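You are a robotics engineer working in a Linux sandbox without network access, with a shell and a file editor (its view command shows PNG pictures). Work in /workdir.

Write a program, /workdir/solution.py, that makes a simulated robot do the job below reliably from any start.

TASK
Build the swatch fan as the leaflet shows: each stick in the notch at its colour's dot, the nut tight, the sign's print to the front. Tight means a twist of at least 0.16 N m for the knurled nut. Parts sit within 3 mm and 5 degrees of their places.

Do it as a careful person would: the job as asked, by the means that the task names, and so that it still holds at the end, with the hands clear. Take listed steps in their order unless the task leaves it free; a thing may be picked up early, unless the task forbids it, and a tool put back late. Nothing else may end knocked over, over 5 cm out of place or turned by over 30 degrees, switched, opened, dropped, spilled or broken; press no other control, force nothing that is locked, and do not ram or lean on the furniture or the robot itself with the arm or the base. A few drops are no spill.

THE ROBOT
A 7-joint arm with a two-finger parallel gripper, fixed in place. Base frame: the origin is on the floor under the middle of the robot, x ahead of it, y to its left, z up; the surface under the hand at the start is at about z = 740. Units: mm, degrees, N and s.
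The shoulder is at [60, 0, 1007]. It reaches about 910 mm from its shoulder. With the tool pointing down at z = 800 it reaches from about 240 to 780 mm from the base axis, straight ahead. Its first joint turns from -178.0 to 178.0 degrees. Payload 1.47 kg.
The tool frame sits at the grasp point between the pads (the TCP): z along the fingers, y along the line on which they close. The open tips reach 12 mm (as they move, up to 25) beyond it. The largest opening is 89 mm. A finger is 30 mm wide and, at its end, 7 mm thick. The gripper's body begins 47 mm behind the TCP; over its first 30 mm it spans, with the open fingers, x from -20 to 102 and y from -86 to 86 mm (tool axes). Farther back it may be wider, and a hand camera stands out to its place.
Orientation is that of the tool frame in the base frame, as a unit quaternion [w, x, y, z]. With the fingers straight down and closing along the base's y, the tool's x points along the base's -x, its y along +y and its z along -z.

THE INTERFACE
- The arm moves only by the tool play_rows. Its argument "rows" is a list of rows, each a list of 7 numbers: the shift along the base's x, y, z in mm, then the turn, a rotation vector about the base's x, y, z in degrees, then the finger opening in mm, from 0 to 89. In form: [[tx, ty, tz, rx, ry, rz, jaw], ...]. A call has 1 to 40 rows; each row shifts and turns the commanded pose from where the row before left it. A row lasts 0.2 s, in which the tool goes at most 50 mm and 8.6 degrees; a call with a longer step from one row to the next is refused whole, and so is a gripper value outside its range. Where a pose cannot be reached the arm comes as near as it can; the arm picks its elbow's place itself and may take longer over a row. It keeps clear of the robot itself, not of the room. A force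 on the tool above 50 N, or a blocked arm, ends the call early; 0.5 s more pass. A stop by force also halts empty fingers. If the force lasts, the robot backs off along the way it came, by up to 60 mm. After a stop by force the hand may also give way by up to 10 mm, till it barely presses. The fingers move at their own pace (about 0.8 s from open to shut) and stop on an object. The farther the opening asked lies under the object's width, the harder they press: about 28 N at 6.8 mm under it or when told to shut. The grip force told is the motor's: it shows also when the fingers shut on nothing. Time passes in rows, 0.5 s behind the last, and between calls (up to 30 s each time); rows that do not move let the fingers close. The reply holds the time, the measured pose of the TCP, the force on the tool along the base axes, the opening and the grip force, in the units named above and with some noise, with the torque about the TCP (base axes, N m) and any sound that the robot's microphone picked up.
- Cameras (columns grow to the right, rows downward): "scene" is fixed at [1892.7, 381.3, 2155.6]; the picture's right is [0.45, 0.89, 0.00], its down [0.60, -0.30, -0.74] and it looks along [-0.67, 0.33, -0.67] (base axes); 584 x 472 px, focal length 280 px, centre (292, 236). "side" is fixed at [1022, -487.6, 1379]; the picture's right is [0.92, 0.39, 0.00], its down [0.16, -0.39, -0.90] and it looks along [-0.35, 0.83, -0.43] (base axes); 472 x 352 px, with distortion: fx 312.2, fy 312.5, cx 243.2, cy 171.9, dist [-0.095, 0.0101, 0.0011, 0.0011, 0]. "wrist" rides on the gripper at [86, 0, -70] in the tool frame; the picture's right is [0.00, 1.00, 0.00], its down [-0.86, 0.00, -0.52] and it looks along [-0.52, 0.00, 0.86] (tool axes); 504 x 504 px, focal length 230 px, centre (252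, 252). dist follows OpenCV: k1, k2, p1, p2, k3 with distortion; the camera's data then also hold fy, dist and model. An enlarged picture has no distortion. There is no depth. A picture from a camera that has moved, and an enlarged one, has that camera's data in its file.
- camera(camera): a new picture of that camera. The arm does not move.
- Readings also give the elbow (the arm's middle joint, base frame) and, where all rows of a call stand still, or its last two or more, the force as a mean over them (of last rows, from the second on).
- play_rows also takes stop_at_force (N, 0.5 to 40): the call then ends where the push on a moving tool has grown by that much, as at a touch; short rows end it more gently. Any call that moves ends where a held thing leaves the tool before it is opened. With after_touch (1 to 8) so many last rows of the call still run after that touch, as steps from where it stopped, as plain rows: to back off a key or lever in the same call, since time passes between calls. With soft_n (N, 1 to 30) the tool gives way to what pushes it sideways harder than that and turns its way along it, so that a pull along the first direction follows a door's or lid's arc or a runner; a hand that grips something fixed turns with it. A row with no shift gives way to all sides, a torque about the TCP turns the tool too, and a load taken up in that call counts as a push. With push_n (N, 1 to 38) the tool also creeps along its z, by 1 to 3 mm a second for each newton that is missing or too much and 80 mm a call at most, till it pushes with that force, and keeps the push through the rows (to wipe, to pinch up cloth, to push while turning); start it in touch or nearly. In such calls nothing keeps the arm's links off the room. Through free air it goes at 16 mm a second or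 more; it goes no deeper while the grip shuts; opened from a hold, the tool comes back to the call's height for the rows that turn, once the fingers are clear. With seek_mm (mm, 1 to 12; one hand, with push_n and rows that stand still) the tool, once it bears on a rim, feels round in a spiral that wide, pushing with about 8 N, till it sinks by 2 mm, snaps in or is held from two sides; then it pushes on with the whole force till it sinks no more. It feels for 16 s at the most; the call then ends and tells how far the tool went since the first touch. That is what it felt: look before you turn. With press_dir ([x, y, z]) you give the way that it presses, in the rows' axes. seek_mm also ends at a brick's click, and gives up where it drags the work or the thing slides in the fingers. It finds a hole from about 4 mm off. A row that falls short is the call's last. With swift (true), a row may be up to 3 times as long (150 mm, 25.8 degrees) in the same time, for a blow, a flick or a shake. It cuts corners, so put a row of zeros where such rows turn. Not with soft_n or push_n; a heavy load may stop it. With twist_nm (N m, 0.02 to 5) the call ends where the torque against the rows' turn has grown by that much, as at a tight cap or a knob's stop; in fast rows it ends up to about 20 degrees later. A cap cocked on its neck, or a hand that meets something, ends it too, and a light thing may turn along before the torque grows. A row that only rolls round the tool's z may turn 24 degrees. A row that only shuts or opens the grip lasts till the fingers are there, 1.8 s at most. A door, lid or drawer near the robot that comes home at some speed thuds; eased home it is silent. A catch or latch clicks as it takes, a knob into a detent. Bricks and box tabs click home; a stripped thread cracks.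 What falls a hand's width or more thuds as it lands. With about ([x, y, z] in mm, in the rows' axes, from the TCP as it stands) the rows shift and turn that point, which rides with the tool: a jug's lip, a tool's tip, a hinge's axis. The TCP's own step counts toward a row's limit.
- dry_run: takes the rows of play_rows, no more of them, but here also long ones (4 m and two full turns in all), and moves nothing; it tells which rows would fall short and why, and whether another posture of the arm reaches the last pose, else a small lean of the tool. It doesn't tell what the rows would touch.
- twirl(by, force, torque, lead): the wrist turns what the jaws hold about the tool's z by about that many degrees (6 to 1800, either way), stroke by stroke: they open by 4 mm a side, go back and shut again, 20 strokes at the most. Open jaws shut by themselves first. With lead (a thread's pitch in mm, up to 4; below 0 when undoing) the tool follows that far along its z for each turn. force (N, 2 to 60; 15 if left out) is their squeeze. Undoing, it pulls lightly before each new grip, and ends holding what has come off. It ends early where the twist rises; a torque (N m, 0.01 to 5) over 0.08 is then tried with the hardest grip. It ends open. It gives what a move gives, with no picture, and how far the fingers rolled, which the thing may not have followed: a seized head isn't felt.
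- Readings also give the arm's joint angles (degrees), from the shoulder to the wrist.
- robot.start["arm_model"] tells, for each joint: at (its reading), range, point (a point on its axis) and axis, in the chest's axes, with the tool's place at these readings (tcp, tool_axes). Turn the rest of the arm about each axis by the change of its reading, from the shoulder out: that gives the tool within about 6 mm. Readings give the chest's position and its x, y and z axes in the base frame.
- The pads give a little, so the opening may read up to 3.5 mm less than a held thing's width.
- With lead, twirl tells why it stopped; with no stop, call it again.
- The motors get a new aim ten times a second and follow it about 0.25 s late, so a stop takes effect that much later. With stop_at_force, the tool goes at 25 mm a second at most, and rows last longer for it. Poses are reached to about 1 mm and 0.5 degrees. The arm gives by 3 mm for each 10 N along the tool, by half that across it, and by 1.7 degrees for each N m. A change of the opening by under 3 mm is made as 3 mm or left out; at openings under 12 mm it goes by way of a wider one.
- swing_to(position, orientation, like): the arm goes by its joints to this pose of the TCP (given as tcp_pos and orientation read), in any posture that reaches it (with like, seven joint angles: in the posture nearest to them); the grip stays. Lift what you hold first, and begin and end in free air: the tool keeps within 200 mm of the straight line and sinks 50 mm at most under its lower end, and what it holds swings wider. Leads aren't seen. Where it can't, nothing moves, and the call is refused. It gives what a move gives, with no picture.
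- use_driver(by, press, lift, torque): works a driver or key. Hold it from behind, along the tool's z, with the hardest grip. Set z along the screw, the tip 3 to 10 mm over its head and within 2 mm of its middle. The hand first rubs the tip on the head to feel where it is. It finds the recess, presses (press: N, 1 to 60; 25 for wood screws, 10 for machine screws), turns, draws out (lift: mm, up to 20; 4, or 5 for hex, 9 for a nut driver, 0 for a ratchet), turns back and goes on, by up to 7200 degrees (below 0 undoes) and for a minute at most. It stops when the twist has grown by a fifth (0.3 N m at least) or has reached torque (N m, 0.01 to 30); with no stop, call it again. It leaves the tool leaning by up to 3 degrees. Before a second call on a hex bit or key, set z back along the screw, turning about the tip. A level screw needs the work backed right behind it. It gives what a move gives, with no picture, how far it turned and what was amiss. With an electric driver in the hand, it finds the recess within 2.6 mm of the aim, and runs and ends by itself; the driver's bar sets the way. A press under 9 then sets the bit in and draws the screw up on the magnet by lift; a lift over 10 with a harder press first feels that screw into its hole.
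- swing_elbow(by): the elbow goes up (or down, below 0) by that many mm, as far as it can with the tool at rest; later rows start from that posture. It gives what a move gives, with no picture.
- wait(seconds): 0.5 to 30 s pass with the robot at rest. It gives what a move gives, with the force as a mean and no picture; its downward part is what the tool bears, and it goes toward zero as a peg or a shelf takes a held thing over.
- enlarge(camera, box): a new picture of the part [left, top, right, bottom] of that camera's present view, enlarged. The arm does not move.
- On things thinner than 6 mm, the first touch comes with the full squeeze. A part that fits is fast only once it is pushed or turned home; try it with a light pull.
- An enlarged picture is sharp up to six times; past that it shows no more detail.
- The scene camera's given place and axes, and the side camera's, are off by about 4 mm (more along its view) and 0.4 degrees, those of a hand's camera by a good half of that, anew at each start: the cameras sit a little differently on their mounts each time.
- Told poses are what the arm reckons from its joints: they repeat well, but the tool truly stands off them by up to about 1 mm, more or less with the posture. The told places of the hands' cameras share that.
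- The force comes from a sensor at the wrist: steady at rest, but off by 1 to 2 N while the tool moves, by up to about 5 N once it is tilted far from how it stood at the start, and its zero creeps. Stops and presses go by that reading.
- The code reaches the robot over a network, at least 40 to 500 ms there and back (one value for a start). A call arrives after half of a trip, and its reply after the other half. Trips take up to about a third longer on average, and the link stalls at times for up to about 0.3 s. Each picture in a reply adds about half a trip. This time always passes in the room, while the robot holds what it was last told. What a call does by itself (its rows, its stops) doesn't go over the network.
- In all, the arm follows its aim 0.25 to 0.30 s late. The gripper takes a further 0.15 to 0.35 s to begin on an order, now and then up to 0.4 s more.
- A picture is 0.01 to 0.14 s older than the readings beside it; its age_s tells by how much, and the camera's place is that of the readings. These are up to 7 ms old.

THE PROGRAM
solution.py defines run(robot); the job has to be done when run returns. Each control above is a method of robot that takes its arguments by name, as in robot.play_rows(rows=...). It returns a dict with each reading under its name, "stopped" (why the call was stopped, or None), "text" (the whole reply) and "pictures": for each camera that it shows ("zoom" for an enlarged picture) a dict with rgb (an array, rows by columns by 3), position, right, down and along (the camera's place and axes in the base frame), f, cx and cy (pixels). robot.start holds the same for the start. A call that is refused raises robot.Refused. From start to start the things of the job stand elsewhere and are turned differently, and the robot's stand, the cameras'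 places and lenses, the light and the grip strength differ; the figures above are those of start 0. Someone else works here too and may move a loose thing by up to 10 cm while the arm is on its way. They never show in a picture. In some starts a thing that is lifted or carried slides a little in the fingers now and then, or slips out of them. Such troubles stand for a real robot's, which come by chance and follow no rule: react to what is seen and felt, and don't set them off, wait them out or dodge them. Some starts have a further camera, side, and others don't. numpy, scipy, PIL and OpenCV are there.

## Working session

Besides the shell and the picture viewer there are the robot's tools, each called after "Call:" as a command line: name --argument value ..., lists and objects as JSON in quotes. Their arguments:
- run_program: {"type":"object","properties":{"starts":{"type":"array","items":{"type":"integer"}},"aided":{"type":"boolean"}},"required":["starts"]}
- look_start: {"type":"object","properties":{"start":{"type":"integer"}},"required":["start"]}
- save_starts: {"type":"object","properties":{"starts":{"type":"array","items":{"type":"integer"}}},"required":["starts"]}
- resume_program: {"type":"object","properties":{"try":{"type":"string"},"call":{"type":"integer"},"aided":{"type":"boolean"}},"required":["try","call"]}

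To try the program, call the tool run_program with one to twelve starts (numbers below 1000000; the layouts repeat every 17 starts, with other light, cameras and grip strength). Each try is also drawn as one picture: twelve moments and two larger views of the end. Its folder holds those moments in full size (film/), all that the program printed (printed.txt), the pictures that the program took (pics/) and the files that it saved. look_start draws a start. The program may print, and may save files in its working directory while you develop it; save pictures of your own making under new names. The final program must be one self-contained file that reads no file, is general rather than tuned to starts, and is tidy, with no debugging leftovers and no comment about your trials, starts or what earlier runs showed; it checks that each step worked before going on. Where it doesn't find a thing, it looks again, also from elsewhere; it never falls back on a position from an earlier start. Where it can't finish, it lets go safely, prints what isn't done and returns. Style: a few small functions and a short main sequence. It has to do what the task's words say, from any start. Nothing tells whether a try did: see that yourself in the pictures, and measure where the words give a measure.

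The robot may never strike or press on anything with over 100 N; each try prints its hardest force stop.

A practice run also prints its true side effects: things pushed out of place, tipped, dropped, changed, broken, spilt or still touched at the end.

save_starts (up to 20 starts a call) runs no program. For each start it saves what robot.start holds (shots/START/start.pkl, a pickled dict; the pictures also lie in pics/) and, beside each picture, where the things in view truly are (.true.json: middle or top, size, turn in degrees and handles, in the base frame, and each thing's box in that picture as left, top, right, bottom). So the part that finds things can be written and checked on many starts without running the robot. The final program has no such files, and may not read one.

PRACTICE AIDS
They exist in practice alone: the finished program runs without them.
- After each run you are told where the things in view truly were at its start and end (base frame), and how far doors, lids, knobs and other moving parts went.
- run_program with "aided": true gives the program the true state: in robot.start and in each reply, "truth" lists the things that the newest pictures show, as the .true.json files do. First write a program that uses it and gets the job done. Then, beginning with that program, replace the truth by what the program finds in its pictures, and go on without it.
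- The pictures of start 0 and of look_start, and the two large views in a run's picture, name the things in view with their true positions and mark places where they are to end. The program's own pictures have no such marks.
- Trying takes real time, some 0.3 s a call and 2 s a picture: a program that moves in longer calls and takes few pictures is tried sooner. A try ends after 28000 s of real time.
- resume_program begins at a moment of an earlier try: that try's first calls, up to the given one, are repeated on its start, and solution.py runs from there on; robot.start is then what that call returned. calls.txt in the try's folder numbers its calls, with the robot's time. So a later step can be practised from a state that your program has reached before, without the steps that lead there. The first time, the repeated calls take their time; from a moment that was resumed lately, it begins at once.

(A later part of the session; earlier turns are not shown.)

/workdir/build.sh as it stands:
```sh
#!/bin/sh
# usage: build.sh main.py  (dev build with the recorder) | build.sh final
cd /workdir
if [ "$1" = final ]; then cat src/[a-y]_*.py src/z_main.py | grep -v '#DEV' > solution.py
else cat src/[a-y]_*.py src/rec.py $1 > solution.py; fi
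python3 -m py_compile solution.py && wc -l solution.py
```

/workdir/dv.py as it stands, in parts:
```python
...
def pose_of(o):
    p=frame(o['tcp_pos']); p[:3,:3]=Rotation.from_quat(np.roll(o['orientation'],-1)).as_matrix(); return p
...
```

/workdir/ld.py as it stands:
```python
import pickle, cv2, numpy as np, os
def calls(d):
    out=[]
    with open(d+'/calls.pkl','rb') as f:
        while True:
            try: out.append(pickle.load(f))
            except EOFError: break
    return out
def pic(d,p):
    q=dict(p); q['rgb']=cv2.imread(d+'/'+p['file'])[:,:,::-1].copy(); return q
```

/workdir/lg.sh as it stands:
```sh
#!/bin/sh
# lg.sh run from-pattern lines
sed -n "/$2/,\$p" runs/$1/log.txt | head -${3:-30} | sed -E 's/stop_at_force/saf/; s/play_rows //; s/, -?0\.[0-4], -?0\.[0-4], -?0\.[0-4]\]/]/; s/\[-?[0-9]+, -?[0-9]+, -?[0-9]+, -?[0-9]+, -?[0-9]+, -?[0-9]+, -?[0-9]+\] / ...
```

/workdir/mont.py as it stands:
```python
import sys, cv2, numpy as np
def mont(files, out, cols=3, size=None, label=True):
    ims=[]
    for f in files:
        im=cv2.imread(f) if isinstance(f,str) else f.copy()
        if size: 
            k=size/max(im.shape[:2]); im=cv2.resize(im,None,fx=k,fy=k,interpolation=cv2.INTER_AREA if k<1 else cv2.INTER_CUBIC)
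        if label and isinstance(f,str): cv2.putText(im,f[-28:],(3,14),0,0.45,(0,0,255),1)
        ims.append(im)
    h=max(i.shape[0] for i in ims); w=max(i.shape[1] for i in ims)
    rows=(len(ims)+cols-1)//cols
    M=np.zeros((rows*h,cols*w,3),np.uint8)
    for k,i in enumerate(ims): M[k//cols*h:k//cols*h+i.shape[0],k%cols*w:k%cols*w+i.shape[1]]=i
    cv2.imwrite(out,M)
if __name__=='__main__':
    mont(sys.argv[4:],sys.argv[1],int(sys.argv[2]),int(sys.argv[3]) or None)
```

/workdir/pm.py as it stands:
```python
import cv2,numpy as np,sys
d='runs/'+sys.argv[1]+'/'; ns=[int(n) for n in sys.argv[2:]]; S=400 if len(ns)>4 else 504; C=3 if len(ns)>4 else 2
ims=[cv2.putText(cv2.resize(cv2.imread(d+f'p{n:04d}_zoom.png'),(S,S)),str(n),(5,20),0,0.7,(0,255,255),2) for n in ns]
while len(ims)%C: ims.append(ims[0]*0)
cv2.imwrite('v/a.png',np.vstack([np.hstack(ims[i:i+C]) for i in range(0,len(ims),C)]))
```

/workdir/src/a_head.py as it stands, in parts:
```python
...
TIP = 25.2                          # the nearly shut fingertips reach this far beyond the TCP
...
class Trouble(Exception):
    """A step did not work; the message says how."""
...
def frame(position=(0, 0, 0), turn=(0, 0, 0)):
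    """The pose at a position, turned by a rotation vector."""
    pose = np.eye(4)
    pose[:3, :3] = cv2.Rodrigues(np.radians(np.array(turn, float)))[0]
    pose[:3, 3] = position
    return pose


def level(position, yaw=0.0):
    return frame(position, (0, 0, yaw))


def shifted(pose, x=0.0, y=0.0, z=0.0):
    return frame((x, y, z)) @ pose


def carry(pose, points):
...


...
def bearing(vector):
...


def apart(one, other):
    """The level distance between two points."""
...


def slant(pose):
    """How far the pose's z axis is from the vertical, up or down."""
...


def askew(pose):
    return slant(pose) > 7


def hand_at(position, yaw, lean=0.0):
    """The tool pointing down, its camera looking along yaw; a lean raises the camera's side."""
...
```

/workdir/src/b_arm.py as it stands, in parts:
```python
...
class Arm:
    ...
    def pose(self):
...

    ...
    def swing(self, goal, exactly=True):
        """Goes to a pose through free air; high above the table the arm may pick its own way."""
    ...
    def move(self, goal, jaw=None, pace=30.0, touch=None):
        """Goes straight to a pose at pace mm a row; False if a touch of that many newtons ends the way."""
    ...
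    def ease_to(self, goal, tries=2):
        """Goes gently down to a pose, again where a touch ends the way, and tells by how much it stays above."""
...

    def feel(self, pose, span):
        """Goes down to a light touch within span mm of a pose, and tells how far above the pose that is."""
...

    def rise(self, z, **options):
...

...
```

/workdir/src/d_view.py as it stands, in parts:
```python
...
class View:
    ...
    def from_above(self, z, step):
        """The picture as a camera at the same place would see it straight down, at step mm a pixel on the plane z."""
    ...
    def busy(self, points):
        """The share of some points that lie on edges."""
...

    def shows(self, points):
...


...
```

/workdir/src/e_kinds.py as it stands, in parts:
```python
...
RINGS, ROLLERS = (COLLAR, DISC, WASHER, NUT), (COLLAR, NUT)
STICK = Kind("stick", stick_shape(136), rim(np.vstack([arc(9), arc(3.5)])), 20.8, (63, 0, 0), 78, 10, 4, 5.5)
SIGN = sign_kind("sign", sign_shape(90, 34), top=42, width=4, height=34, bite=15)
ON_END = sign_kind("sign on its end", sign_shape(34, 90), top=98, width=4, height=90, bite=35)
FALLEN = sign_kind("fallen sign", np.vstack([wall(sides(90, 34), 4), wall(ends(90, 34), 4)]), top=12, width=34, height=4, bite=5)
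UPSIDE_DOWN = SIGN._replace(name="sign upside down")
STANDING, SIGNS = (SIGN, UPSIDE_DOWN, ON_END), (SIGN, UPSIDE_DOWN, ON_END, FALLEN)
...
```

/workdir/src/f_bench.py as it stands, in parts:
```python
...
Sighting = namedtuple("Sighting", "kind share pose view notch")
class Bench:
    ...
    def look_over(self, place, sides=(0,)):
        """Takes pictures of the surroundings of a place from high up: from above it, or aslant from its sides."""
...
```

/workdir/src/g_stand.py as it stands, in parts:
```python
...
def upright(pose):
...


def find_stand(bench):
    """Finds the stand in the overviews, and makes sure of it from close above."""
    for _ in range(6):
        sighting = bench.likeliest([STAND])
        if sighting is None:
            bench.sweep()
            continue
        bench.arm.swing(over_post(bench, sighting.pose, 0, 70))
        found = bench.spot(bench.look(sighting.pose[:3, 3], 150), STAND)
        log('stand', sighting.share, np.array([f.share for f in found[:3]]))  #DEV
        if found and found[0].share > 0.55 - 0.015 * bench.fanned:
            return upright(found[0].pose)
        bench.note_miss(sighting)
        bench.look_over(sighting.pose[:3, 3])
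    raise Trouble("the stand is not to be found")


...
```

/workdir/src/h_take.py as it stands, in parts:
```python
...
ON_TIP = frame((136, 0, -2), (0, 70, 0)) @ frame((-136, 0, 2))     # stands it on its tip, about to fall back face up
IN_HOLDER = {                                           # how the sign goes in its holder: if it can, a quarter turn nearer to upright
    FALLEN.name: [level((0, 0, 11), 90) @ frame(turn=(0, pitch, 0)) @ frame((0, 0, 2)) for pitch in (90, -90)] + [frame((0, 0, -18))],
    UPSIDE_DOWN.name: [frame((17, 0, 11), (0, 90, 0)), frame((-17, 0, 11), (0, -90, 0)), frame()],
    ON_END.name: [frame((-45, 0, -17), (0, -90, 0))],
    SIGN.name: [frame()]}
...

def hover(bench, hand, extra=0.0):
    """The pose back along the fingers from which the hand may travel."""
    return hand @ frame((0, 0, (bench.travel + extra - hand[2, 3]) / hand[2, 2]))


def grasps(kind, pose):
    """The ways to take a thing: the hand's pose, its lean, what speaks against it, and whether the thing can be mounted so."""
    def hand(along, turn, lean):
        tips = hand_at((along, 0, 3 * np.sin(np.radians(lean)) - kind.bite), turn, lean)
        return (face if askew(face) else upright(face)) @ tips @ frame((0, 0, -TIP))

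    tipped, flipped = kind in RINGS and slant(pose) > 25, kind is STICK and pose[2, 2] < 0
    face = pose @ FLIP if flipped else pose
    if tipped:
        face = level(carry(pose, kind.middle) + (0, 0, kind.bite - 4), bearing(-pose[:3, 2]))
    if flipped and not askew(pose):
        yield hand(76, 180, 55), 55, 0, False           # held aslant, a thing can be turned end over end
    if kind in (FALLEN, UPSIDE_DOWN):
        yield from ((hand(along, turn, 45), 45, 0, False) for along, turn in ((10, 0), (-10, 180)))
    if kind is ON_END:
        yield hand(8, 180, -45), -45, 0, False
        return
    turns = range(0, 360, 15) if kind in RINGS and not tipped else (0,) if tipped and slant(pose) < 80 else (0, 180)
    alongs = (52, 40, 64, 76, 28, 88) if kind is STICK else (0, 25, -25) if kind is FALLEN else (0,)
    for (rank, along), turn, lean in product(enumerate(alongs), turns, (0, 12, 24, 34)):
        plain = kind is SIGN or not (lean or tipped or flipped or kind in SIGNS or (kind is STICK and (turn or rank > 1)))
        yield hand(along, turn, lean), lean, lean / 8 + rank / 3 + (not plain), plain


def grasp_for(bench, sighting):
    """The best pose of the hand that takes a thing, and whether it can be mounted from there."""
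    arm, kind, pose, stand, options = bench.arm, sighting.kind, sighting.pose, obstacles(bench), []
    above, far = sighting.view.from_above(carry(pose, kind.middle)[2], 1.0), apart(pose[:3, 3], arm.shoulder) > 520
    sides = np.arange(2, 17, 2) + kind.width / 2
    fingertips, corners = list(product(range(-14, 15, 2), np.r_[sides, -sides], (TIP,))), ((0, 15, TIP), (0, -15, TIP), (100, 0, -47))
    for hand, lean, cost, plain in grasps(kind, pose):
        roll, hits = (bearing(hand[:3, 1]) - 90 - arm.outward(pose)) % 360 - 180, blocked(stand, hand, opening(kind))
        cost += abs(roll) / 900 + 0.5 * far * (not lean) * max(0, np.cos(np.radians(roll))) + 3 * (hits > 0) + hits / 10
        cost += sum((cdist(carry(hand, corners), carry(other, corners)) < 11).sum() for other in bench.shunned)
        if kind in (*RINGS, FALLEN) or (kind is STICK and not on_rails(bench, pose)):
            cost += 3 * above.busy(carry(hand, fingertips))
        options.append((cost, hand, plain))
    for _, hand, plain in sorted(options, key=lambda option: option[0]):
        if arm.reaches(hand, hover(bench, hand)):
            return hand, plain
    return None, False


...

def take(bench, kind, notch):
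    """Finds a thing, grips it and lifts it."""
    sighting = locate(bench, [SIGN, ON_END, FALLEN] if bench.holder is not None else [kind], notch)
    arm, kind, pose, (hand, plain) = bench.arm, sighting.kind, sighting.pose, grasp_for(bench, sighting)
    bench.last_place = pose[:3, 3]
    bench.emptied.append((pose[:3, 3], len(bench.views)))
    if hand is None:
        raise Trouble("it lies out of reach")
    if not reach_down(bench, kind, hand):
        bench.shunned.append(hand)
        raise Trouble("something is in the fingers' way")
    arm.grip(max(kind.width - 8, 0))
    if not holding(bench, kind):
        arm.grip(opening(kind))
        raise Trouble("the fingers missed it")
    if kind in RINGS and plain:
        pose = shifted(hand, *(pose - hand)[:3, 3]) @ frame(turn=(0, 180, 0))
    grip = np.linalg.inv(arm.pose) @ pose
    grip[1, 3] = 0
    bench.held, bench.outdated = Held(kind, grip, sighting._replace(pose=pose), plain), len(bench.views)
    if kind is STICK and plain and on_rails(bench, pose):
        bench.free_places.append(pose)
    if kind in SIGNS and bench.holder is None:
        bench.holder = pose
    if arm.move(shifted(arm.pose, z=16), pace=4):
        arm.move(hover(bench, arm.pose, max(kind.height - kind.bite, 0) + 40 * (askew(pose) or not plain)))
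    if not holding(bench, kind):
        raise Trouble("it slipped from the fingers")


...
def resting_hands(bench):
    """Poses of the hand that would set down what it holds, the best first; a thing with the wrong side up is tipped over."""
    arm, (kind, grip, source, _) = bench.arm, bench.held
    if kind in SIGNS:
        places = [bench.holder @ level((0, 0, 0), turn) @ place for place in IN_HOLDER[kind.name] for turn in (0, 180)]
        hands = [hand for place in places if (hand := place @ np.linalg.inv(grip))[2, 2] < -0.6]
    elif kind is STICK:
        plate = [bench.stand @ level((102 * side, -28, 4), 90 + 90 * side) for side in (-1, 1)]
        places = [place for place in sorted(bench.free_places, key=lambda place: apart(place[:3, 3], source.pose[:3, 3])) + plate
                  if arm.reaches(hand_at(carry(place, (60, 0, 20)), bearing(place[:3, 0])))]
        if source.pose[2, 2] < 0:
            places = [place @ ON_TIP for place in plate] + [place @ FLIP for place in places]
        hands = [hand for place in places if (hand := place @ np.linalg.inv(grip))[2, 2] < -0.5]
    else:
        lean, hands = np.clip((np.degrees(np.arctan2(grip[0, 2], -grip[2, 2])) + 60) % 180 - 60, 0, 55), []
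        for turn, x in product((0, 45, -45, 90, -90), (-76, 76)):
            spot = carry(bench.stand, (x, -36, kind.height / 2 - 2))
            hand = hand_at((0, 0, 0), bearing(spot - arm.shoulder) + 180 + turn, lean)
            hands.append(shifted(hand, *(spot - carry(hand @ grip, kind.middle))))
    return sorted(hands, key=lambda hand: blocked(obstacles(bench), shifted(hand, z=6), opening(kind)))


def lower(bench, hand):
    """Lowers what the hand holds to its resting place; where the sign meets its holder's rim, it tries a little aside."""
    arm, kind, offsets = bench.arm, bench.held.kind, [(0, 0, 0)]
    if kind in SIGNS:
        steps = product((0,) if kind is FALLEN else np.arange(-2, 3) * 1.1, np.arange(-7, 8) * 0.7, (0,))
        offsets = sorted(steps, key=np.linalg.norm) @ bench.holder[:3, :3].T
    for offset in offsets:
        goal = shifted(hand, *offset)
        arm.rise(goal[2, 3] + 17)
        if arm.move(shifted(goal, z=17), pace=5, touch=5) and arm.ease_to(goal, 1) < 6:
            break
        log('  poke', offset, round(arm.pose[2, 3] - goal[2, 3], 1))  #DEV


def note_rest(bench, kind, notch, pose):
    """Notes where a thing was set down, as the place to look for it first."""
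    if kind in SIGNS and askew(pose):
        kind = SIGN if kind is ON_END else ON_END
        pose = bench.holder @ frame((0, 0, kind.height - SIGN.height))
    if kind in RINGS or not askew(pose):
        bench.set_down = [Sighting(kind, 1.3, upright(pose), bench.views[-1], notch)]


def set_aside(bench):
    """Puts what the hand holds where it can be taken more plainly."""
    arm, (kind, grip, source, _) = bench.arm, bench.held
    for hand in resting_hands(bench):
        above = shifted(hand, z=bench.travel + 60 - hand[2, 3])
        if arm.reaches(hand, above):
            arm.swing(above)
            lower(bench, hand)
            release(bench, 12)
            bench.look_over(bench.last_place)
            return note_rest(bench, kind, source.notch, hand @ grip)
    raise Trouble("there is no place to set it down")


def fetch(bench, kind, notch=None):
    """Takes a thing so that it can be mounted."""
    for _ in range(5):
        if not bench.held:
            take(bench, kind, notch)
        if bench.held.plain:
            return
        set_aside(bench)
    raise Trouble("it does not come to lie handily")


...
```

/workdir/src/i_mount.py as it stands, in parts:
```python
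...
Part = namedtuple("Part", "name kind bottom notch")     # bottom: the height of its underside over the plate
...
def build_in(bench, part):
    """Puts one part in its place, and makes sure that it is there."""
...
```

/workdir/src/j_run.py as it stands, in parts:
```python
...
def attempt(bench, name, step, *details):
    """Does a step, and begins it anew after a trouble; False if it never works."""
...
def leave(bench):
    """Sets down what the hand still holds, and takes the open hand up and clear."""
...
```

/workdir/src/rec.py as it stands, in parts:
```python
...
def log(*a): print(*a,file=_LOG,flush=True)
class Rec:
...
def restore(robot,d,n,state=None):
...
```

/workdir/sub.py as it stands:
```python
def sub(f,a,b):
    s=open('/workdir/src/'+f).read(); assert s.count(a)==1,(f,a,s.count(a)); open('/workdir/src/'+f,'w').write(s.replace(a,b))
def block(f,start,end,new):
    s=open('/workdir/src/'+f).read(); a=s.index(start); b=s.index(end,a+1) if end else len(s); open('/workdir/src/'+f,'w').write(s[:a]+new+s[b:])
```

```bash
cd /workdir && cat > /tmp/e.py <<'EOF'
import sys; sys.path.insert(0,'/workdir')
from sub import *
sub('h_take.py','''        yield hand(8, 180, -45), -45, 0, False
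        return
''','''        yield hand(8, 180, -45), -45, 0, False
''')
sub('h_take.py','ON_END.name: [frame((-45, 0, -17), (0, -90, 0))],','ON_END.name: [frame((-45, 0, -17), (0, -90, 0)), frame((0, 0, 56))],')
sub('h_take.py','''        bench.holder = pose
''','''        bench.holder = pose @ level((0, 0, 0), 180 * (pose[:3, 0] @ pose[:3, 3] > 0))       # x runs toward the robot
''')
sub('h_take.py','''    for _ in range(5):
        if not bench.held:''','''    for _ in range(6):
        if not bench.held:''')
EOF
python3 /tmp/e.py; cat > mains/sign2.py <<'EOF'


def run(robot):
    robot = Rec(robot)
    bench = restore(robot, '023_start75', 433)
    bench.arm.jaw = bench.arm.reading['grip_width']
    bench.holder = level((375.68, -362.7, 781.34), 86.5)
    first=[True]
    def step(bench, *a):
        if first and first.pop():
            bench.last_place = carry(bench.arm.pose, (0, 0, 20)); bench.outdated=len(bench.views); raise Trouble('resumed')
        return build_in(bench, *a)
    ok = attempt(bench, "the sign", step, Part("the sign", SIGN, 0, None))
    leave(bench); print(ok)
EOF
./build.sh mains/sign2.py; grep -n "1396.1\|1397.8" runs/025_start75/calls.txt
```

```text
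1398 solution.py
647:647 1396.1 s play_rows
648:648 1397.8 s play_rows
```

Call:
resume_program --try "025_start75" --call 648

```text
start 75: the program ran to its end; ended at 2281 s after 469 calls; force stops 0; side effects: none; picture: runs/026_start75/film.png
truly, at the start (base frame, mm): swatch fan stand middle [475.0, -28.0, 787.0], turned -13.0 degrees; spacer collar middle [348.0, 207.0, 751.0], turned 23.0 degrees; white swatch stick middle [492.0, -262.0, 760.0], turned -94.0 degrees; beige swatch stick middle [492.0, 286.0, 760.0], turned -86.0 degrees; yellow swatch stick middle [484.0, -396.0, 760.0], turned -94.0 degrees; orange swatch stick middle [498.0, 196.0, 760.0], turned -86.0 degrees; red swatch stick middle [486.0, -352.0, 760.0], turned -94.0 degrees; pink swatch stick middle [487.0, 376.0, 760.0], turned -86.0 degrees; purple swatch stick middle [500.0, 151.0, 760.0], turned -86.0 degrees; blue swatch stick middle [481.0, -441.0, 760.0], turned -94.0 degrees; teal swatch stick middle [489.0, 331.0, 760.0], turned -86.0 degrees; green swatch stick middle [495.0, -217.0, 760.0], turned -94.0 degrees; brown swatch stick middle [495.0, 241.0, 760.0], turned -86.0 degrees; black swatch stick middle [489.0, -307.0, 760.0], turned -94.0 degrees; cover disc middle [384.0, 257.0, 759.0], turned -86.0 degrees; steel washer middle [389.0, 177.0, 761.0], turned -86.0 degrees
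truly, at the end (base frame, mm): swatch fan stand middle [475.0, -28.0, 787.0], turned -13.0 degrees; spacer collar middle [472.0, -42.0, 760.0], turned -34.0 degrees; white swatch stick middle [413.0, -18.0, 769.0], turned 68.0 degrees; beige swatch stick middle [422.0, -4.0, 773.0], turned 53.0 degrees; yellow swatch stick middle [432.0, 7.0, 777.0], turned 38.0 degrees; orange swatch stick middle [446.0, 16.0, 781.0], turned 23.0 degrees; red swatch stick middle [462.0, 20.0, 785.0], turned 9.0 degrees; pink swatch stick middle [478.0, 21.0, 790.0], turned -6.0 degrees; purple swatch stick middle [493.0, 18.0, 794.0], turned -20.0 degrees; blue swatch stick middle [507.0, 10.0, 798.0], turned -35.0 degrees; teal swatch stick middle [519.0, -1.0, 802.0], turned -49.0 degrees; green swatch stick middle [528.0, -14.0, 806.0], turned -63.0 degrees; brown swatch stick middle [534.0, -29.0, 810.0], turned -78.0 degrees; black swatch stick middle [535.0, -45.0, 814.0], turned -93.0 degrees; cover disc middle [471.0, -41.0, 816.0], turned 171.0 degrees; shade sign middle [324.0, -363.0, 742.0], turned -93.0 degrees
Trouble with the sign: resumed
Trouble with the sign: something is in the fingers' way
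Trouble with the sign: something is in the fingers' way
Trouble with the sign: something is in the fingers' way
Trouble with the sign: something is in the fingers' way
Trouble with the sign: something is in the fingers' way
Trouble with the sign: something is in the fingers' way
Trouble with the sign: something is in the fingers' way
False
```

```bash
cd /workdir && cat > nl.sh <<'EOF'
#!/bin/sh
grep -v "^#" runs/$1/log.txt | sed -n "${2:-1},${3:-60}p" | sed -E 's/array//g; s/ +/ /g' | cut -c1-${4:-150}
EOF
chmod +x nl.sh; ./nl.sh 026_start75 1 14; grep -c poke runs/026_start75/log.txt;  ./nl.sh 026_start75 78 100; ./lg.sh 026_start75 "  ink" 22
```

```text
== the sign
TROUBLE the sign resumed
guess fallen sign 0.99 [ 401.08 -172.04 750.74] 10 True
sight fallen sign None [ 401.04 -172.39 748.77] [(0.92, ([ 400.84, -172.03, 749.46]), 69.2, 7)]
TROUBLE the sign something is in the fingers' way
guess fallen sign 0.98 [ 401.27 -169.52 750.87] 6 True
sight fallen sign None [ 401.28 -169.73 748.88] [(0.91, ([ 400.96, -170.45, 749.76]), 68.5, 7)]
guess fallen sign 1.3 [ 375.68 -362.7 763.34] 0 True
sight fallen sign None [ 375.68 -362.7 761.34] [(0.92, ([ 376.74, -363.13, 763.61]), 86.9, 0)]
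guess sign on its end 1.3 [ 375.68 -362.7 837.34] 0 True
sight sign on its end None [ 375.68 -362.7 792.34] [(0.86, ([ 374.9 , -363.1 , 837.73]), 86.8, 1)]
 ink [[0.0, 0.3], [0.04, 0.26], [0.06, 0.26]]
 poke [0. 0. 0.] 12.2
 poke [ 0.7 -0.04 0. ] 11.7
75
 poke [ 4.89 -0.3 0. ] 12.2
 poke [-4.89 0.3 0. ] 12.1
 poke [ 4.82 -1.4 0. ] 12.0
 poke [-4.96 -0.8 0. ] 12.0
 poke [4.96 0.8 0. ] 12.1
 poke [-4.82 1.4 0. ] 12.1
 poke [ 4.76 -2.5 0. ] 12.1
 poke [-5.03 -1.9 0. ] 12.3
 poke [5.03 1.9 0. ] 12.2
 poke [-4.76 2.5 0. ] 12.2
guess sign 1.3 [ 375.68 -362.7 781.34] 0 True
sight sign None [ 375.68 -362.7 764.34] [(0.28, ([ 331.81, -371.17, 785.75]), 87.7, 4)]
guess fallen sign 0.99 [ 323.66 -363.36 743.57] 1 True
sight fallen sign None [ 323.66 -363.34 741.57] [(0.87, ([ 323.44, -363.42, 743.73]), 86.9, 0)]
TROUBLE the sign something is in the fingers' way
guess fallen sign 0.99 [ 323.32 -363.72 743.23] 2 True
sight fallen sign None [ 323.38 -363.68 741.24] [(0.84, ([ 323.13, -363.34, 742.69]), 86.9, 1)]
TROUBLE the sign something is in the fingers' way
guess fallen sign 0.99 [ 323.38 -363.55 743.68] 2 True
sight fallen sign None [ 323.44 -363.51 741.68] [(0.81, ([ 322.85, -363.45, 742.35]), 86.8, 1)]
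TROUBLE the sign something is in the fingers' way
guess fallen sign 0.99 [ 323.37 -363.53 743.32] 1 True
sight fallen sign None [ 323.42 -363.51 741.32] [(0.84, ([ 323.32, -363.67, 743.95]), 86.9, 1)]
  ink [[0.0, 0.3], [0.04, 0.26], [0.06, 0.26]]
#104 1625.3s swing_to {} [373.3, -404.2, 882.5] F [-0.3, -0.1, 0.3] w 28.0 0.1 stops so far: 1
#105 1627.1s swing_to {} [371.7, -445.4, 875.2] F [-0.5, -0.1, 0.2] w 28.0 0.1 stops so far: 1
#106 1629.2s {(7, [1.1, 21.7, -22.1], 28.0), 'saf': 5} [373.0, -423.2, 852.3] F [-0.2, 0.0, 0.3] w 28.0 0.1 stops so far: 1
#107 1636.1s {(31, [1.7, 34.1, -33.9], 28.0), 'saf': 3} [376.4, -389.5, 818.3] F [-0.5, -0.1, 0.0] w 28.0 0.0 stops so far: 1
#108 1637.8s {(2, [0.0, 0.0, 0.0], 0.0)} [375.6, -389.9, 818.4] F [-2.0, -0.1, 0.1] w 4.0 26.2 stops so far: 1
#109 1639.3s {(4, [0.0, 0.0, 16.0], 0.0)} [376.4, -389.2, 834.7] F [-0.2, 0.0, -0.2] w 4.0 25.8 stops so far: 1
#110 1640.8s {(7, [-6.7, -134.6, 135.1], 0.0)} [372.4, -455.3, 900.7] F [-0.2, -0.1, -0.1] w 4.0 25.5 out of reach, approached as far as the arm can: row 4 (row 4: the ar
#111 1646.1s swing_to {} [374.6, -388.1, 935.4] F [-0.4, 0.0, 0.1] w 4.0 25.5 stops so far: 1
#112 1652.0s {(26, [-0.4, -0.2, -127.5], 0.0), 'saf': 5} [374.4, -388.3, 807.1] F [-0.2, 0.1, 0.1] w 4.0 25.4 stops so far: 1
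#113 1653.7s {(11, [-0.2, -0.0, -16.2, 0.0, -0.1, 0.5], 0.0), 'saf': 3} [374.8, -388.2, 803.1] F [0.2, 0.0, 0.4] w 4.0 25.6 stops so far: 1 | stopped in row 5: touch
  poke [0. 0. 0.] 12.2
#114 1654.6s {(1, [0.0, 0.0, 4.8], 0.0)} [374.0, -388.1, 808.1] F [-0.4, 0.0, 0.1] w 4.0 26.2 stops so far: 1
#115 1655.5s {(1, [0.9, -0.3, -0.2, 0.2, -0.1, 0.5], 0.0), 'saf': 5} [375.3, -387.7, 807.6] F [-0.4, 0.0, 0.0] w 4.0 25.1 stops so far: 1
#116 1657.4s {(11, [-0.4, -0.7, -16.7], 0.0), 'saf': 3} [375.3, -388.7, 802.6] F [0.1, 0.1, 0.2] w 4.0 26.1 stops so far: 1 | stopped in row 6: touch
  poke [ 0.7  -0.04  0.  ] 11.7
#117 1658.3s {(1, [0.0, 0.0, 5.3], 0.0)} [375.4, -388.5, 807.7] F [-0.3, -0.2, 0.0] w 4.0 25.1 stops so far: 1
#118 1659.2s {(1, [-1.9, 0.2, 0.2], 0.0), 'saf': 5} [373.1, -389.0, 807.8] F [-0.1, -0.1, 0.2] w 4.0 25.9 stops so far: 1
#119 1660.9s {(11, [0.4, 0.7, -16.9], 0.0), 'saf': 3} [373.3, -388.2, 803.3] F [-0.1, -0.1, 0.8] w 4.0 25.7 stops so far: 1 | stopped in row 5: touch
  poke [-0.7   0.04  0.  ] 12.4
#120 1661.8s {(1, [0.0, 0.0, 4.6], 0.0)} [373.2, -388.4, 807.6] F [-0.1, 0.1, 0.1] w 4.0 25.4 stops so far: 1
#121 1662.7s {(1, [1.0, -1.0, 0.3], 0.0), 'saf': 5} [374.6, -388.8, 807.6] F [-0.4, 0.2, 0.0] w 4.0 25.8 stops so far: 1
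```

```bash
cd /workdir && cat > t51.py <<'EOF'
from dv import *
import re
for f in sorted(glob.glob('runs/02*/log.txt')):
    L=open(f).read().split('\n'); ns=[]
    for i,l in enumerate(L):
        if l.startswith('TROUBLE') and "fingers' way" in l:
            ns.append((int(re.match(r'#(\d+)',L[i-1]).group(1)),l[8:22]))
    if not ns: continue
    cs={c[0]:c for c in calls(f[:-8])}
    for n,w in ns:
        o=cs[n][3]; p=pose_of(o); o0=cs[n-2][3] if 'torque' in cs[n-2][3] else o
        print(f[5:-8],w,n,'lean',round(slant(p)),'tip',carry(p,(0,0,TIP)).round(1),'left',round(-np.sum(cs[n][2]['rows'],0)[2]-(cs[n-1][3]['tcp_pos'][2]-p[2,3]),1),'w',o['grip_width'],'F',o['force'],'Tx',round(np.array(o['torque'])@p[:3,0],3),round(np.array(o0['torque'])@p[:3,0],3))
EOF
python3 t51.py
```

```text
021_start54 the collar som 417 lean 0 tip [539.6 195.1 759.8] left 20.5 w 33.9 F [-0.5, -0.1, 1.3] Tx 0.071 0.037
021_start54 the collar som 437 lean 0 tip [540.2 196.3 760.1] left 22.1 w 33.9 F [-0.4, 0.1, 1.4] Tx 0.028 0.116
021_start54 the collar som 458 lean 12 tip [540.9 198.9 760.8] left 18.5 w 33.9 F [0.1, -0.2, 0.6] Tx -0.002 0.011
021_start56 the blue stick 267 lean 24 tip [846.7  18.8 762.3] left 6.5 w 22.6 F [-0.3, -0.3, 0.9] Tx 0.053 0.04
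023_start68 the collar som 48 lean 0 tip [145.9 511.1 759.2] left 5.9 w 33.9 F [-0.2, 0.1, 0.5] Tx -0.007 0.042
025_start75 the sign somet 44 lean 45 tip [ 388.8 -259.1  757.3] left 8.4 w 46.5 F [-0.2, 0.5, 1.0] Tx -0.038 0.001
026_start75 the sign somet 24 lean 38 tip [ 394.4 -188.5  757. ] left 9.2 w 45.5 F [-0.3, -0.6, 1.1] Tx 0.022 0.02
026_start75 the sign somet 364 lean 45 tip [ 325.1 -337.7  757.5] left 16.7 w 45.2 F [0.0, 0.0, 0.2] Tx -0.001 0.013
026_start75 the sign somet 385 lean 0 tip [ 324.8 -338.3  746.1] left 8.4 w 46.0 F [-0.1, -0.1, 0.7] Tx -0.012 0.009
026_start75 the sign somet 405 lean 0 tip [ 322.2 -389.   746.1] left 8.8 w 46.0 F [-0.2, -0.4, 0.5] Tx 0.016 0.008
026_start75 the sign somet 425 lean 45 tip [ 324.8 -338.8  757.1] left 16.0 w 46.0 F [0.1, 0.2, 0.2] Tx -0.021 0.215
026_start75 the sign somet 446 lean 0 tip [ 325.3 -338.5  746.1] left 8.0 w 46.0 F [0.0, 0.0, 0.7] Tx -0.001 -0.049
026_start75 the sign somet 467 lean 0 tip [ 322.6 -388.7  746. ] left 8.1 w 45.5 F [-0.4, 0.4, 2.0] Tx -0.076 0.001
```

```bash
cd /workdir && cat > /tmp/e.py <<'EOF'
import sys; sys.path.insert(0,'/workdir')
from sub import *
block('h_take.py','IN_HOLDER =','def hover','''BESIDE = frame((0, 15, -1))                             # stands the sign next to its holder
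SIGN_RESTS = {                                          # where it is set down, from the holder: if it can be, a quarter turn nearer to upright
    FALLEN.name: [level((0, 0, 11), 90) @ frame(turn=(0, pitch, 0)) @ frame((0, 0, 2)) for pitch in (90, -90)] + [frame((0, 0, -18))],
    UPSIDE_DOWN.name: [frame((17, 0, 11), (0, 90, 0)), frame((-17, 0, 11), (0, -90, 0)), BESIDE],
    ON_END.name: [BESIDE @ frame((-45, 0, -17), (0, -90, 0)), frame((0, 0, 56))],
    SIGN.name: [BESIDE]}


def opening(kind):
    return kind.width + (24 if kind is ON_END else 7 if kind is FALLEN else 12)


''')
sub('h_take.py','IN_HOLDER[kind.name]','SIGN_RESTS[kind.name]')
sub('h_take.py','def grasps(kind, pose):','def grasps(kind, pose, table):')
sub('h_take.py','in grasps(kind, pose):','in grasps(kind, pose, bench.table):')
sub('h_take.py','    if kind in (FALLEN, UPSIDE_DOWN):','    if kind in (FALLEN, UPSIDE_DOWN) and pose[2, 3] > table + 20 and not askew(pose):')
sub('h_take.py','(0, 25, -25) if','(0, 22, -22, 40, -40) if')
block('h_take.py','def lower','def set_aside','''def lower(bench, hand):
    """Lowers what the hand holds to its resting place; where the sign meets its holder's rim, it tries a little aside."""
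    arm, steps = bench.arm, sorted(0.7 * np.arange(-7, 8), key=abs)
    for offset in np.outer(steps, bench.holder[:3, 1]) if bench.held.kind in SIGNS else [(0, 0, 0)]:
        goal = shifted(hand, *offset)
        arm.rise(goal[2, 3] + 17)
        if arm.move(shifted(goal, z=17), pace=5, touch=5) and arm.ease_to(goal, 1) < 7:
            break
        log('  poke', offset, round(arm.pose[2, 3] - goal[2, 3], 1))  #DEV


def note_rest(bench, kind, notch, pose):
    """Notes where a thing was set down, as the place to look for it first."""
    if kind in SIGNS and askew(pose):
        middle, kind = carry(pose, kind.middle), SIGN if kind is ON_END else ON_END
        pose = level(middle - kind.middle, bearing(bench.holder[:3, 0]))
    if kind in RINGS or not askew(pose):
        bench.set_down = [Sighting(kind, 1.3, upright(pose), bench.views[-1], notch)]


''')
sub('h_take.py','''def take(bench, kind, notch):''','''def way_out(sighting):
    """The shift that brings a long, flat thing on quieter ground over the fewest edges."""
    kind, _, pose, view, _ = sighting
    centre, half = upright(pose @ frame(kind.middle)), np.array([kind.size - 7, kind.width / 2 + 4])
    above, room = view.from_above(centre[2, 3], 1.0), np.array(list(product(*[np.arange(-end, end, 2) for end in half + 10], (0,))))

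    def edges_along(shift):
        points = np.vstack([room + share * shift for share in (0.4, 0.7, 1, 1)])
        points = carry(centre, points[(abs(points[:, :2]) > half).any(1)])
        return len(points) * (above.busy(points) + 0.1 * (not above.shows(points))) + np.linalg.norm(shift)

    shifts = [carry(level((0, 0, 0), way), (length, 0, 0)) for way in range(0, 360, 15) for length in (15, 40, 65)]
    return centre[:3, :3] @ min(shifts, key=edges_along)


def drag_clear(bench, sighting):
    """Presses lightly on a flat thing that the fingers cannot get round, and slides it to where they can."""
    arm, middle = bench.arm, carry(sighting.pose, sighting.kind.middle)
    bench.look_over(middle)
    shift = way_out(sighting._replace(view=bench.views[-1]))
    outward = arm.outward(sighting.pose)
    hand = hand_at(middle + (0, 0, TIP), outward + 90 + (bearing(sighting.pose[:3, 0]) - outward - 90) % 180)
    log('  drag', shift)  #DEV
    arm.swing(hover(bench, hand))
    if arm.feel(hand, 8) < 5:
        arm.move(shifted(arm.pose, *shift[:2], -0.8), pace=3, touch=8)


def take(bench, kind, notch):''')
sub('h_take.py','''        bench.shunned.append(hand)
''','''        bench.shunned.append(hand)
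        if kind in (STICK, FALLEN) and len(bench.shunned) % 2 == 0 and apart(pose[:3, 3], bench.stand[:3, 3]) > 80:
            drag_clear(bench, sighting)
''')
EOF
python3 /tmp/e.py; ./build.sh mains/sign2.py; tail -2 runs/026_start75/calls.txt;  grep "^#36[4-6] " runs/026_start75/log.txt | cut -c1-40
```

```text
1426 solution.py
1102 2279.5 s play_rows
1103 2281.2 s play_rows
#364 2002.5s/799 play_rows {'rows': (15,
#365 2004.0s/801 play_rows {'rows': (4, 
#366 2004.9s/801 play_rows {'rows': (1, 
```

```bash
cd /workdir && python3 - <<'EOF'
from sub import *
sub('h_take.py','''    shift = way_out(sighting._replace(view=bench.views[-1]))
''','''    shift, bench.outdated = way_out(sighting._replace(view=bench.views[-1])), len(bench.views)
''')
EOF
python3 mksign.py 023_start75 "(0.01,0.1,0.45,0.7,0.85)"
```

```text
1436 solution.py
resume at 432
```

Call:
resume_program --try "023_start75" --call 432

```text
start 75: the program ran to its end; ended at 3307 s after 1078 calls; force stops 0; side effects: none; picture: runs/027_start75/film.png
truly, at the start (base frame, mm): swatch fan stand middle [475.0, -28.0, 787.0], turned -13.0 degrees; spacer collar middle [348.0, 207.0, 751.0], turned 23.0 degrees; white swatch stick middle [492.0, -262.0, 760.0], turned -94.0 degrees; beige swatch stick middle [492.0, 286.0, 760.0], turned -86.0 degrees; yellow swatch stick middle [484.0, -396.0, 760.0], turned -94.0 degrees; orange swatch stick middle [498.0, 196.0, 760.0], turned -86.0 degrees; red swatch stick middle [486.0, -352.0, 760.0], turned -94.0 degrees; pink swatch stick middle [487.0, 376.0, 760.0], turned -86.0 degrees; purple swatch stick middle [500.0, 151.0, 760.0], turned -86.0 degrees; blue swatch stick middle [481.0, -441.0, 760.0], turned -94.0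 degrees; teal swatch stick middle [489.0, 331.0, 760.0], turned -86.0 degrees; green swatch stick middle [495.0, -217.0, 760.0], turned -94.0 degrees; brown swatch stick middle [495.0, 241.0, 760.0], turned -86.0 degrees; black swatch stick middle [489.0, -307.0, 760.0], turned -94.0 degrees; cover disc middle [384.0, 257.0, 759.0], turned -86.0 degrees; steel washer middle [389.0, 177.0, 761.0], turned -86.0 degrees
truly, at the end (base frame, mm): swatch fan stand middle [475.0, -28.0, 787.0], turned -13.0 degrees; spacer collar middle [472.0, -42.0, 760.0], turned -34.0 degrees; white swatch stick middle [413.0, -18.0, 769.0], turned 67.0 degrees; beige swatch stick middle [422.0, -4.0, 773.0], turned 53.0 degrees; yellow swatch stick middle [432.0, 7.0, 777.0], turned 38.0 degrees; orange swatch stick middle [446.0, 16.0, 781.0], turned 23.0 degrees; red swatch stick middle [462.0, 20.0, 785.0], turned 9.0 degrees; pink swatch stick middle [478.0, 21.0, 790.0], turned -6.0 degrees; purple swatch stick middle [493.0, 18.0, 794.0], turned -20.0 degrees; blue swatch stick middle [507.0, 10.0, 798.0], turned -35.0 degrees; teal swatch stick middle [519.0, -1.0, 802.0], turned -49.0 degrees; green swatch stick middle [528.0, -14.0, 806.0], turned -63.0 degrees; brown swatch stick middle [534.0, -29.0, 810.0], turned -78.0 degrees; black swatch stick middle [535.0, -45.0, 814.0], turned -93.0 degrees; cover disc middle [471.0, -41.0, 816.0], turned 171.0 degrees; shade sign middle [408.0, -355.0, 750.0], turned -93.0 degrees
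Trouble with the sign: injected drop
Trouble with the sign: something is in the fingers' way
Trouble with the sign: something is in the fingers' way
Trouble with the sign: something is in the fingers' way
Trouble with the sign: something is in the fingers' way
Trouble with the sign: something is in the fingers' way
Trouble with the sign: something is in the fingers' way
0 True
Trouble with the sign: injected drop
Trouble with the sign: something is in the fingers' way
Trouble with the sign: something is in the fingers' way
Trouble with the sign: the held thing left the tool; the commanded pose is now the measured one
1 True
Trouble with the sign: injected drop
2 True
Trouble with the sign: injected drop
Trouble with the sign: something is in the fingers' way
Trouble with the sign: the held thing left the tool; the commanded pose is now the measured one
3 True
Trouble with the sign: injected drop
Trouble with the sign: something is in the fingers' way
Trouble with the sign: something is in the fingers' way
Trouble with the sign: something is in the fingers' way
Trouble with the sign: something is in the fingers' way
Trouble with the sign: something is in the fingers' way
Trouble with the sign: something is in the fingers' way
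Trouble with the sign: something is in the fingers' way
4 False
```

```bash
cd /workdir && grep -v "^#\|^guess\|  stand\|  held\|  feel\|  ink" runs/027_start75/log.txt | sed -E 's/array//g; s/ +/ /g; s/None \[[^]]*\]//; s/the sign something is in the fingers. way/WAY/' | cut -c1-110
```

```text
empty slot
 seated 0.16 [-0.33 -1.41 -0.63] [-0.74 -0.11 -0.17] False
 print 0.5159817351598174
== the sign
sight sign  [(0.81, ([ 375.63, -362.49, 781.2 ]), 86.4, 0)]
INJECT 0.01 [ 376.8 -359.5 893.3]
TROUBLE the sign injected drop
sight fallen sign  [(0.9, ([ 408.02, -347.92, 751.38]), 95.6, 1)]
TROUBLE WAY
sight fallen sign  [(0.85, ([ 408.26, -347.32, 751.46]), 95.6, 0)]
 drag [-6.38 64.69 0. ]
TROUBLE WAY
sight fallen sign  [(0.94, ([ 407.29, -345.06, 751.33]), 95.6, 0)]
TROUBLE WAY
sight fallen sign  [(0.99, ([ 407.37, -344.86, 751.47]), 95.6, 1)]
 drag [-6.38 64.69 0. ]
TROUBLE WAY
sight fallen sign  [(0.93, ([ 406.93, -342.54, 751.88]), 95.7, 1)]
TROUBLE WAY
sight fallen sign  [(0.83, ([ 406.8 , -342.48, 751.11]), 95.5, 1)]
 drag [-6.22 64.7 0. ]
TROUBLE WAY
sight fallen sign  [(0.88, ([ 405.75, -333.24, 752.14]), 95.8, 1)]
 poke [-0. 0. 0.] 121.1
sight fallen sign  [(0.96, ([ 375.77, -365.22, 763.98]), 86.3, 1)]
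sight sign on its end  [(0.79, ([ 368.09, -362.24, 837.29]), 86.3, 5)]
sight sign  [(0.94, ([ 360.34, -361.36, 781.35]), 86.7, 0)]
 slot 1.1 [ 0.36 -0.22 1.1 ] [0.1, -0.3, 0.3] [0.03, 0.0, -0.01]
 seated 0.86 [ 0.08 -0.09 -0.45] [ 0.79 0.22 -0.26] False
 print 0.2374429223744292
== the sign @ 289
== the sign
INJECT 0.1 [ 384. -336.1 897.2]
TROUBLE the sign injected drop
sight fallen sign  [(0.9, ([ 502.28, -260.87, 751.37]), 86.8, 0)]
TROUBLE WAY
sight fallen sign  [(0.89, ([ 502.02, -261.03, 751.31]), 86.9, 1)]
 drag [-11.17 -10.01 0. ]
TROUBLE WAY
sight fallen sign  [(0.9, ([ 496.48, -266.27, 751.08]), 86.9, 0)]
sight fallen sign  [(0.92, ([ 375.47, -362.67, 763.37]), 86.6, 1)]
TROUBLE the sign the held thing left the tool; the commanded pose is now the measured one
sight sign  [(0.92, ([ 394.89, -251.95, 781.49]), 62.8, 0)]
 poke [-0. 0. 0.] 12.5
 poke [ 0.7 -0.04 -0. ] 12.5
 poke [-0.7 0.04 0. ] 12.6
 poke [ 1.4 -0.09 -0. ] 12.4
 poke [-1.4 0.09 0. ] 12.4
sight sign on its end  [(0.79, ([ 377.69, -363.23, 837.46]), 86.0, 0)]
sight sign  [(0.83, ([ 362.12, -362.51, 781.38]), 86.4, 1)]
 slot 0.4 [-0.22 -0.31 0.4 ] [-0.6, 0.1, 2.7] [0.13, -0.02, 0.01]
 seated 0.86 [ 0.3 -0.33 -0.56] [ 0.65 0.06 -0.15] False
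 print 0.2237442922374429
== the sign @ 521
== the sign
INJECT 0.45 [ 413.8 -244.4 897.3]
TROUBLE the sign injected drop
sight fallen sign  [(0.92, ([ 407.49, -212.66, 751.57]), 51.5, 2)]
sight fallen sign  [(0.92, ([ 375.78, -362.57, 762.95]), 86.6, 0)]
sight sign on its end  [(0.83, ([ 377.2 , -363.59, 837.19]), 86.6, 0)]
sight sign  [(0.94, ([ 361.11, -362.59, 781.17]), 86.3, 0)]
 slot 8.4 [ 0.33 -0.41 8.4 ] [-0.1, -0.1, 0.5] [0.01, -0.02, -0.02]
 slot 1.1 [-0.18 0.25 1.1 ] [-0.5, -0.4, 0.9] [0.05, -0.06, -0.01]
 seated 0.85 [ 0.58 0.29 -0.45] [ 0.27 -0.07 0.01] False
 print 0.2100456621004566
== the sign @ 663
== the sign
INJECT 0.7 [ 433.8 -179.8 896.7]
TROUBLE the sign injected drop
sight fallen sign  [(0.86, ([ 428.43, -162.94, 743.39]), 7.2, 1)]
TROUBLE WAY
sight fallen sign  [(0.79, ([ 428.43, -163.34, 743.93]), 7.0, 2)]
TROUBLE the sign the held thing left the tool; the commanded pose is now the measured one
sight fallen sign  [(0.9, ([ 417.01, -291.37, 750.88]), 80.1, 0)]
sight fallen sign  [(0.93, ([ 376.21, -362.5 , 764.18]), 86.5, 1)]
 poke [-0. 0. 0.] 12.8
 poke [ 0.7 -0.04 -0. ] 12.6
 poke [-0.7 0.04 0. ] 13.0
sight sign on its end  [(0.85, ([ 378.84, -362.21, 837.43]), 87.1, 1)]
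sight sign  [(0.97, ([ 361.16, -359.21, 781.37]), 86.9, 0)]
 slot 2.7 [-0.21 0.24 2.7 ] [-0.2, -0.4, 0.9] [0.05, -0.01, 0.0]
 seated 0.87 [-0.98 -0.05 -0.7 ] [ 0.8 -0.38 -0.49] False
 print 0.22146118721461186
== the sign @ 847
== the sign
INJECT 0.85 [ 445.5 -140. 897.1]
TROUBLE the sign injected drop
 seated 0.11 [-0.24 -0.37 -0.26] [-0.35 0.34 -1.7 ] False
 print 0.16666666666666666
sight fallen sign  [(0.87, ([ 474.03, -149.08, 743.14]), 155.2, 0)]
TROUBLE WAY
sight fallen sign  [(0.87, ([ 474.02, -149.02, 743.44]), 155.1, 0)]
 drag [ -6.31 -13.61 0. ]
TROUBLE WAY
sight fallen sign  [(0.84, ([ 471.69, -154.27, 743.21]), 155.2, 1)]
sight fallen sign  [(0.84, ([ 407.57, -365.44, 751.72]), 86.7, 0)]
TROUBLE WAY
sight fallen sign  [(0.84, ([ 407.4 , -365.22, 752.15]), 86.7, 0)]
 drag [ 3.78 64.89 0. ]
TROUBLE WAY
sight fallen sign  [(0.84, ([ 407.3 , -362.6 , 751.27]), 86.7, 0)]
TROUBLE WAY
sight fallen sign  [(0.84, ([ 407.55, -361.97, 752.33]), 86.5, 0)]
 drag [ 3.95 64.88 0. ]
TROUBLE WAY
sight fallen sign  [(0.85, ([ 408.27, -355.26, 751.41]), 86.7, 0)]
TROUBLE WAY
```

```bash
cd /workdir && sed -i "s/'runs\/02\*\/log.txt'/'runs\/'+sys.argv[1]+'*\/log.txt'/; s/,'F',o\['force'\].*/)/" t51.py && python3 t51.py 027
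```

```text
027_start75 the sign somet 39 lean 0 tip [ 408.2 -348.1  758.5] left 12.1 w 40.8
027_start75 the sign somet 68 lean 0 tip [ 401.7 -283.3  750.9] left 0.8 w 0.0
027_start75 the sign somet 88 lean 0 tip [ 409.7 -367.1  758.2] left 11.9 w 41.5
027_start75 the sign somet 119 lean 0 tip [ 400.8 -280.9  751.1] left 1.1 w 0.0
027_start75 the sign somet 140 lean 0 tip [ 411.3 -382.7  750.8] left 3.9 w 40.5
027_start75 the sign somet 170 lean 0 tip [ 400.3 -278.8  750.9] left 1.0 w 0.0
027_start75 the sign somet 330 lean 0 tip [ 503.  -261.   755.5] left 9.1 w 40.8
027_start75 the sign somet 360 lean 0 tip [ 491.3 -271.4  751. ] left 0.8 w 0.0
027_start75 the sign somet 702 lean 0 tip [ 428.7 -162.6  746.8] left 8.4 w 41.2
027_start75 the sign somet 888 lean 0 tip [ 494.5 -158.6  743.7] left 5.6 w 41.2
027_start75 the sign somet 916 lean 0 tip [ 467.7 -163.1  742.9] left 0.9 w 0.0
027_start75 the sign somet 960 lean 0 tip [ 407.6 -365.6  758.5] left 11.8 w 41.5
027_start75 the sign somet 992 lean 0 tip [ 411.9 -301.1  750.9] left 0.7 w 0.0
027_start75 the sign somet 1015 lean 0 tip [ 409.6 -322.   758.3] left 12.0 w 40.8
027_start75 the sign somet 1047 lean 0 tip [ 411.5 -297.6  751.4] left 1.4 w 0.0
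027_start75 the sign somet 1070 lean 0 tip [ 406.3 -395.3  757.9] left 11.5 w 40.5
```

```bash
cd /workdir && ./lg.sh 027_start75 "drag .-6.38" 7 150; ./lg.sh 027_start75 "471.69, -154.27" 20 150
```

```text
  drag [-6.38 64.69  0.  ]
#65 1116.3s swing_to {} [409.2, -347.4, 875.0] F [-0.1, -0.3, 0.0] w 0.0 14.7 
#66 1120.8s {(19, [-0.9, 0.1, -92.3], 0.0), 'saf': 3} [408.5, -347.4, 781.9] F [0.0, 0.0, 0.0] w 0.0 14.9 
#67 1124.1s {(26, [-0.2, 0.1, -15.2], 0.0), 'saf': 2.5} [408.4, -347.4, 776.1] F [-0.5, 0.3, 1.5] w 0.0 14.9 stopped in row 13: touch
#68 1129.2s {(22, [-6.4, 64.7, -0.8], 0.0), 'saf': 8} [401.7, -283.3, 776.1] F [-0.2, -0.2, -0.2] w 0.0 14.9 
TROUBLE the sign something is in the fingers' way
#69 1130.7s {(4, [0.0, 0.0, 118.7], 0.0)} [400.7, -283.0, 894.9] F [-0.1, 0.3, 0.0] w 0.0 14.4 
sight fallen sign None [ 471.6  -154.14  740.75] [(0.84, array([ 471.69, -154.27,  743.21]), 155.2, 1)]
#932 3036.4s swing_to {} [472.0, -154.4, 874.8] F [-0.3, 0.0, 0.7] w 41.5 0.1 
#933 3040.9s {(19, [-0.3, 0.1, -92.4], 41.0), 'saf': 5} [471.5, -154.6, 781.9] F [-0.4, 0.1, 0.6] w 41.5 0.1 
#934 3044.0s {(12, [0.2, 0.3, -18.5], 41.0), 'saf': 3} [471.9, -154.3, 763.9] F [-0.3, -0.4, 0.8] w 41.2 0.0 
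#935 3046.0s {(2, [0.0, 0.0, 0.0], 26.0)} [472.1, -154.2, 764.6] F [-0.2, -0.3, 3.0] w 34.0 19.6 
#936 3047.5s {(4, [0.0, 0.0, 16.0], 26.0)} [471.3, -154.1, 779.6] F [-0.5, -0.2, 0.5] w 34.0 19.2 
#937 3049.2s {(5, [0.8, -0.2, 135.2], 26.0)} [472.0, -154.2, 915.2] F [-0.4, 0.0, 0.5] w 34.0 19.4 
#938 3051.7s swing_to {} [376.0, -363.4, 934.8] F [-0.4, 0.0, 0.6] w 34.0 18.9 
#939 3058.6s {(27, [-0.1, 0.3, -133.2], 26.0), 'saf': 5} [375.5, -363.0, 802.7] F [-0.5, 0.1, 0.6] w 34.0 18.3 
#940 3061.7s {(12, [0.4, -0.1, -18.1], 26.0), 'saf': 3} [376.9, -364.4, 788.6] F [-0.6, 0.0, 0.7] w 26.0 0.0 stopped in row 12: the held thing left th
#941 3063.2s {(2, [0.0, 0.0, 0.0], 46.0)} [377.3, -364.0, 788.8] F [-0.5, 0.0, 0.7] w 46.0 0.1 
#942 3064.5s {(3, [0.0, 0.0, 12.0], 46.0)} [377.0, -364.1, 800.8] F [-0.7, 0.0, 0.8] w 46.0 0.0 
#943 3065.8s {(3, [0.0, 0.0, 74.0], 46.0)} [376.8, -363.8, 874.7] F [-0.6, 0.0, 0.6] w 46.0 0.1 
#944 3066.9s {(2, [0.0, 0.0, 39.9], 46.0)} [376.4, -363.7, 914.5] F [-0.4, 0.0, 0.8] w 46.0 0.0 
#945 3068.8s {(2, [0.0, 0.0, 0.0], 0.0)} [376.6, -363.9, 914.6] F [-0.6, -0.1, 0.8] w 0.0 22.5 
#946 3070.6s swing_to {} [324.3, -303.0, 989.4] F [0.0, 0.2, 0.7] w 0.0 22.4 
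#947 pic
guess fallen sign 1.3 [ 375.66 -362.46  763.2 ] 0 True
#948 3073.2s swing_to {} [353.7, -270.2, 931.2] F [-0.5, 0.2, 0.7] w 0.0 22.4 
#949 3074.7s swing_to {} [368.3, -254.5, 902.5] F [-0.2, 0.1, 0.5] w 0.0 22.3 
```

```bash
cd /workdir && python3 pm.py 027_start75 $(grep -B1 "^sight fallen" runs/027_start75/log.txt | grep -o "^#[0-9]*" | tr -d '#' | sed -n '1p;7p;9p;15p;19p;22p')
```

```text
(no output)
```

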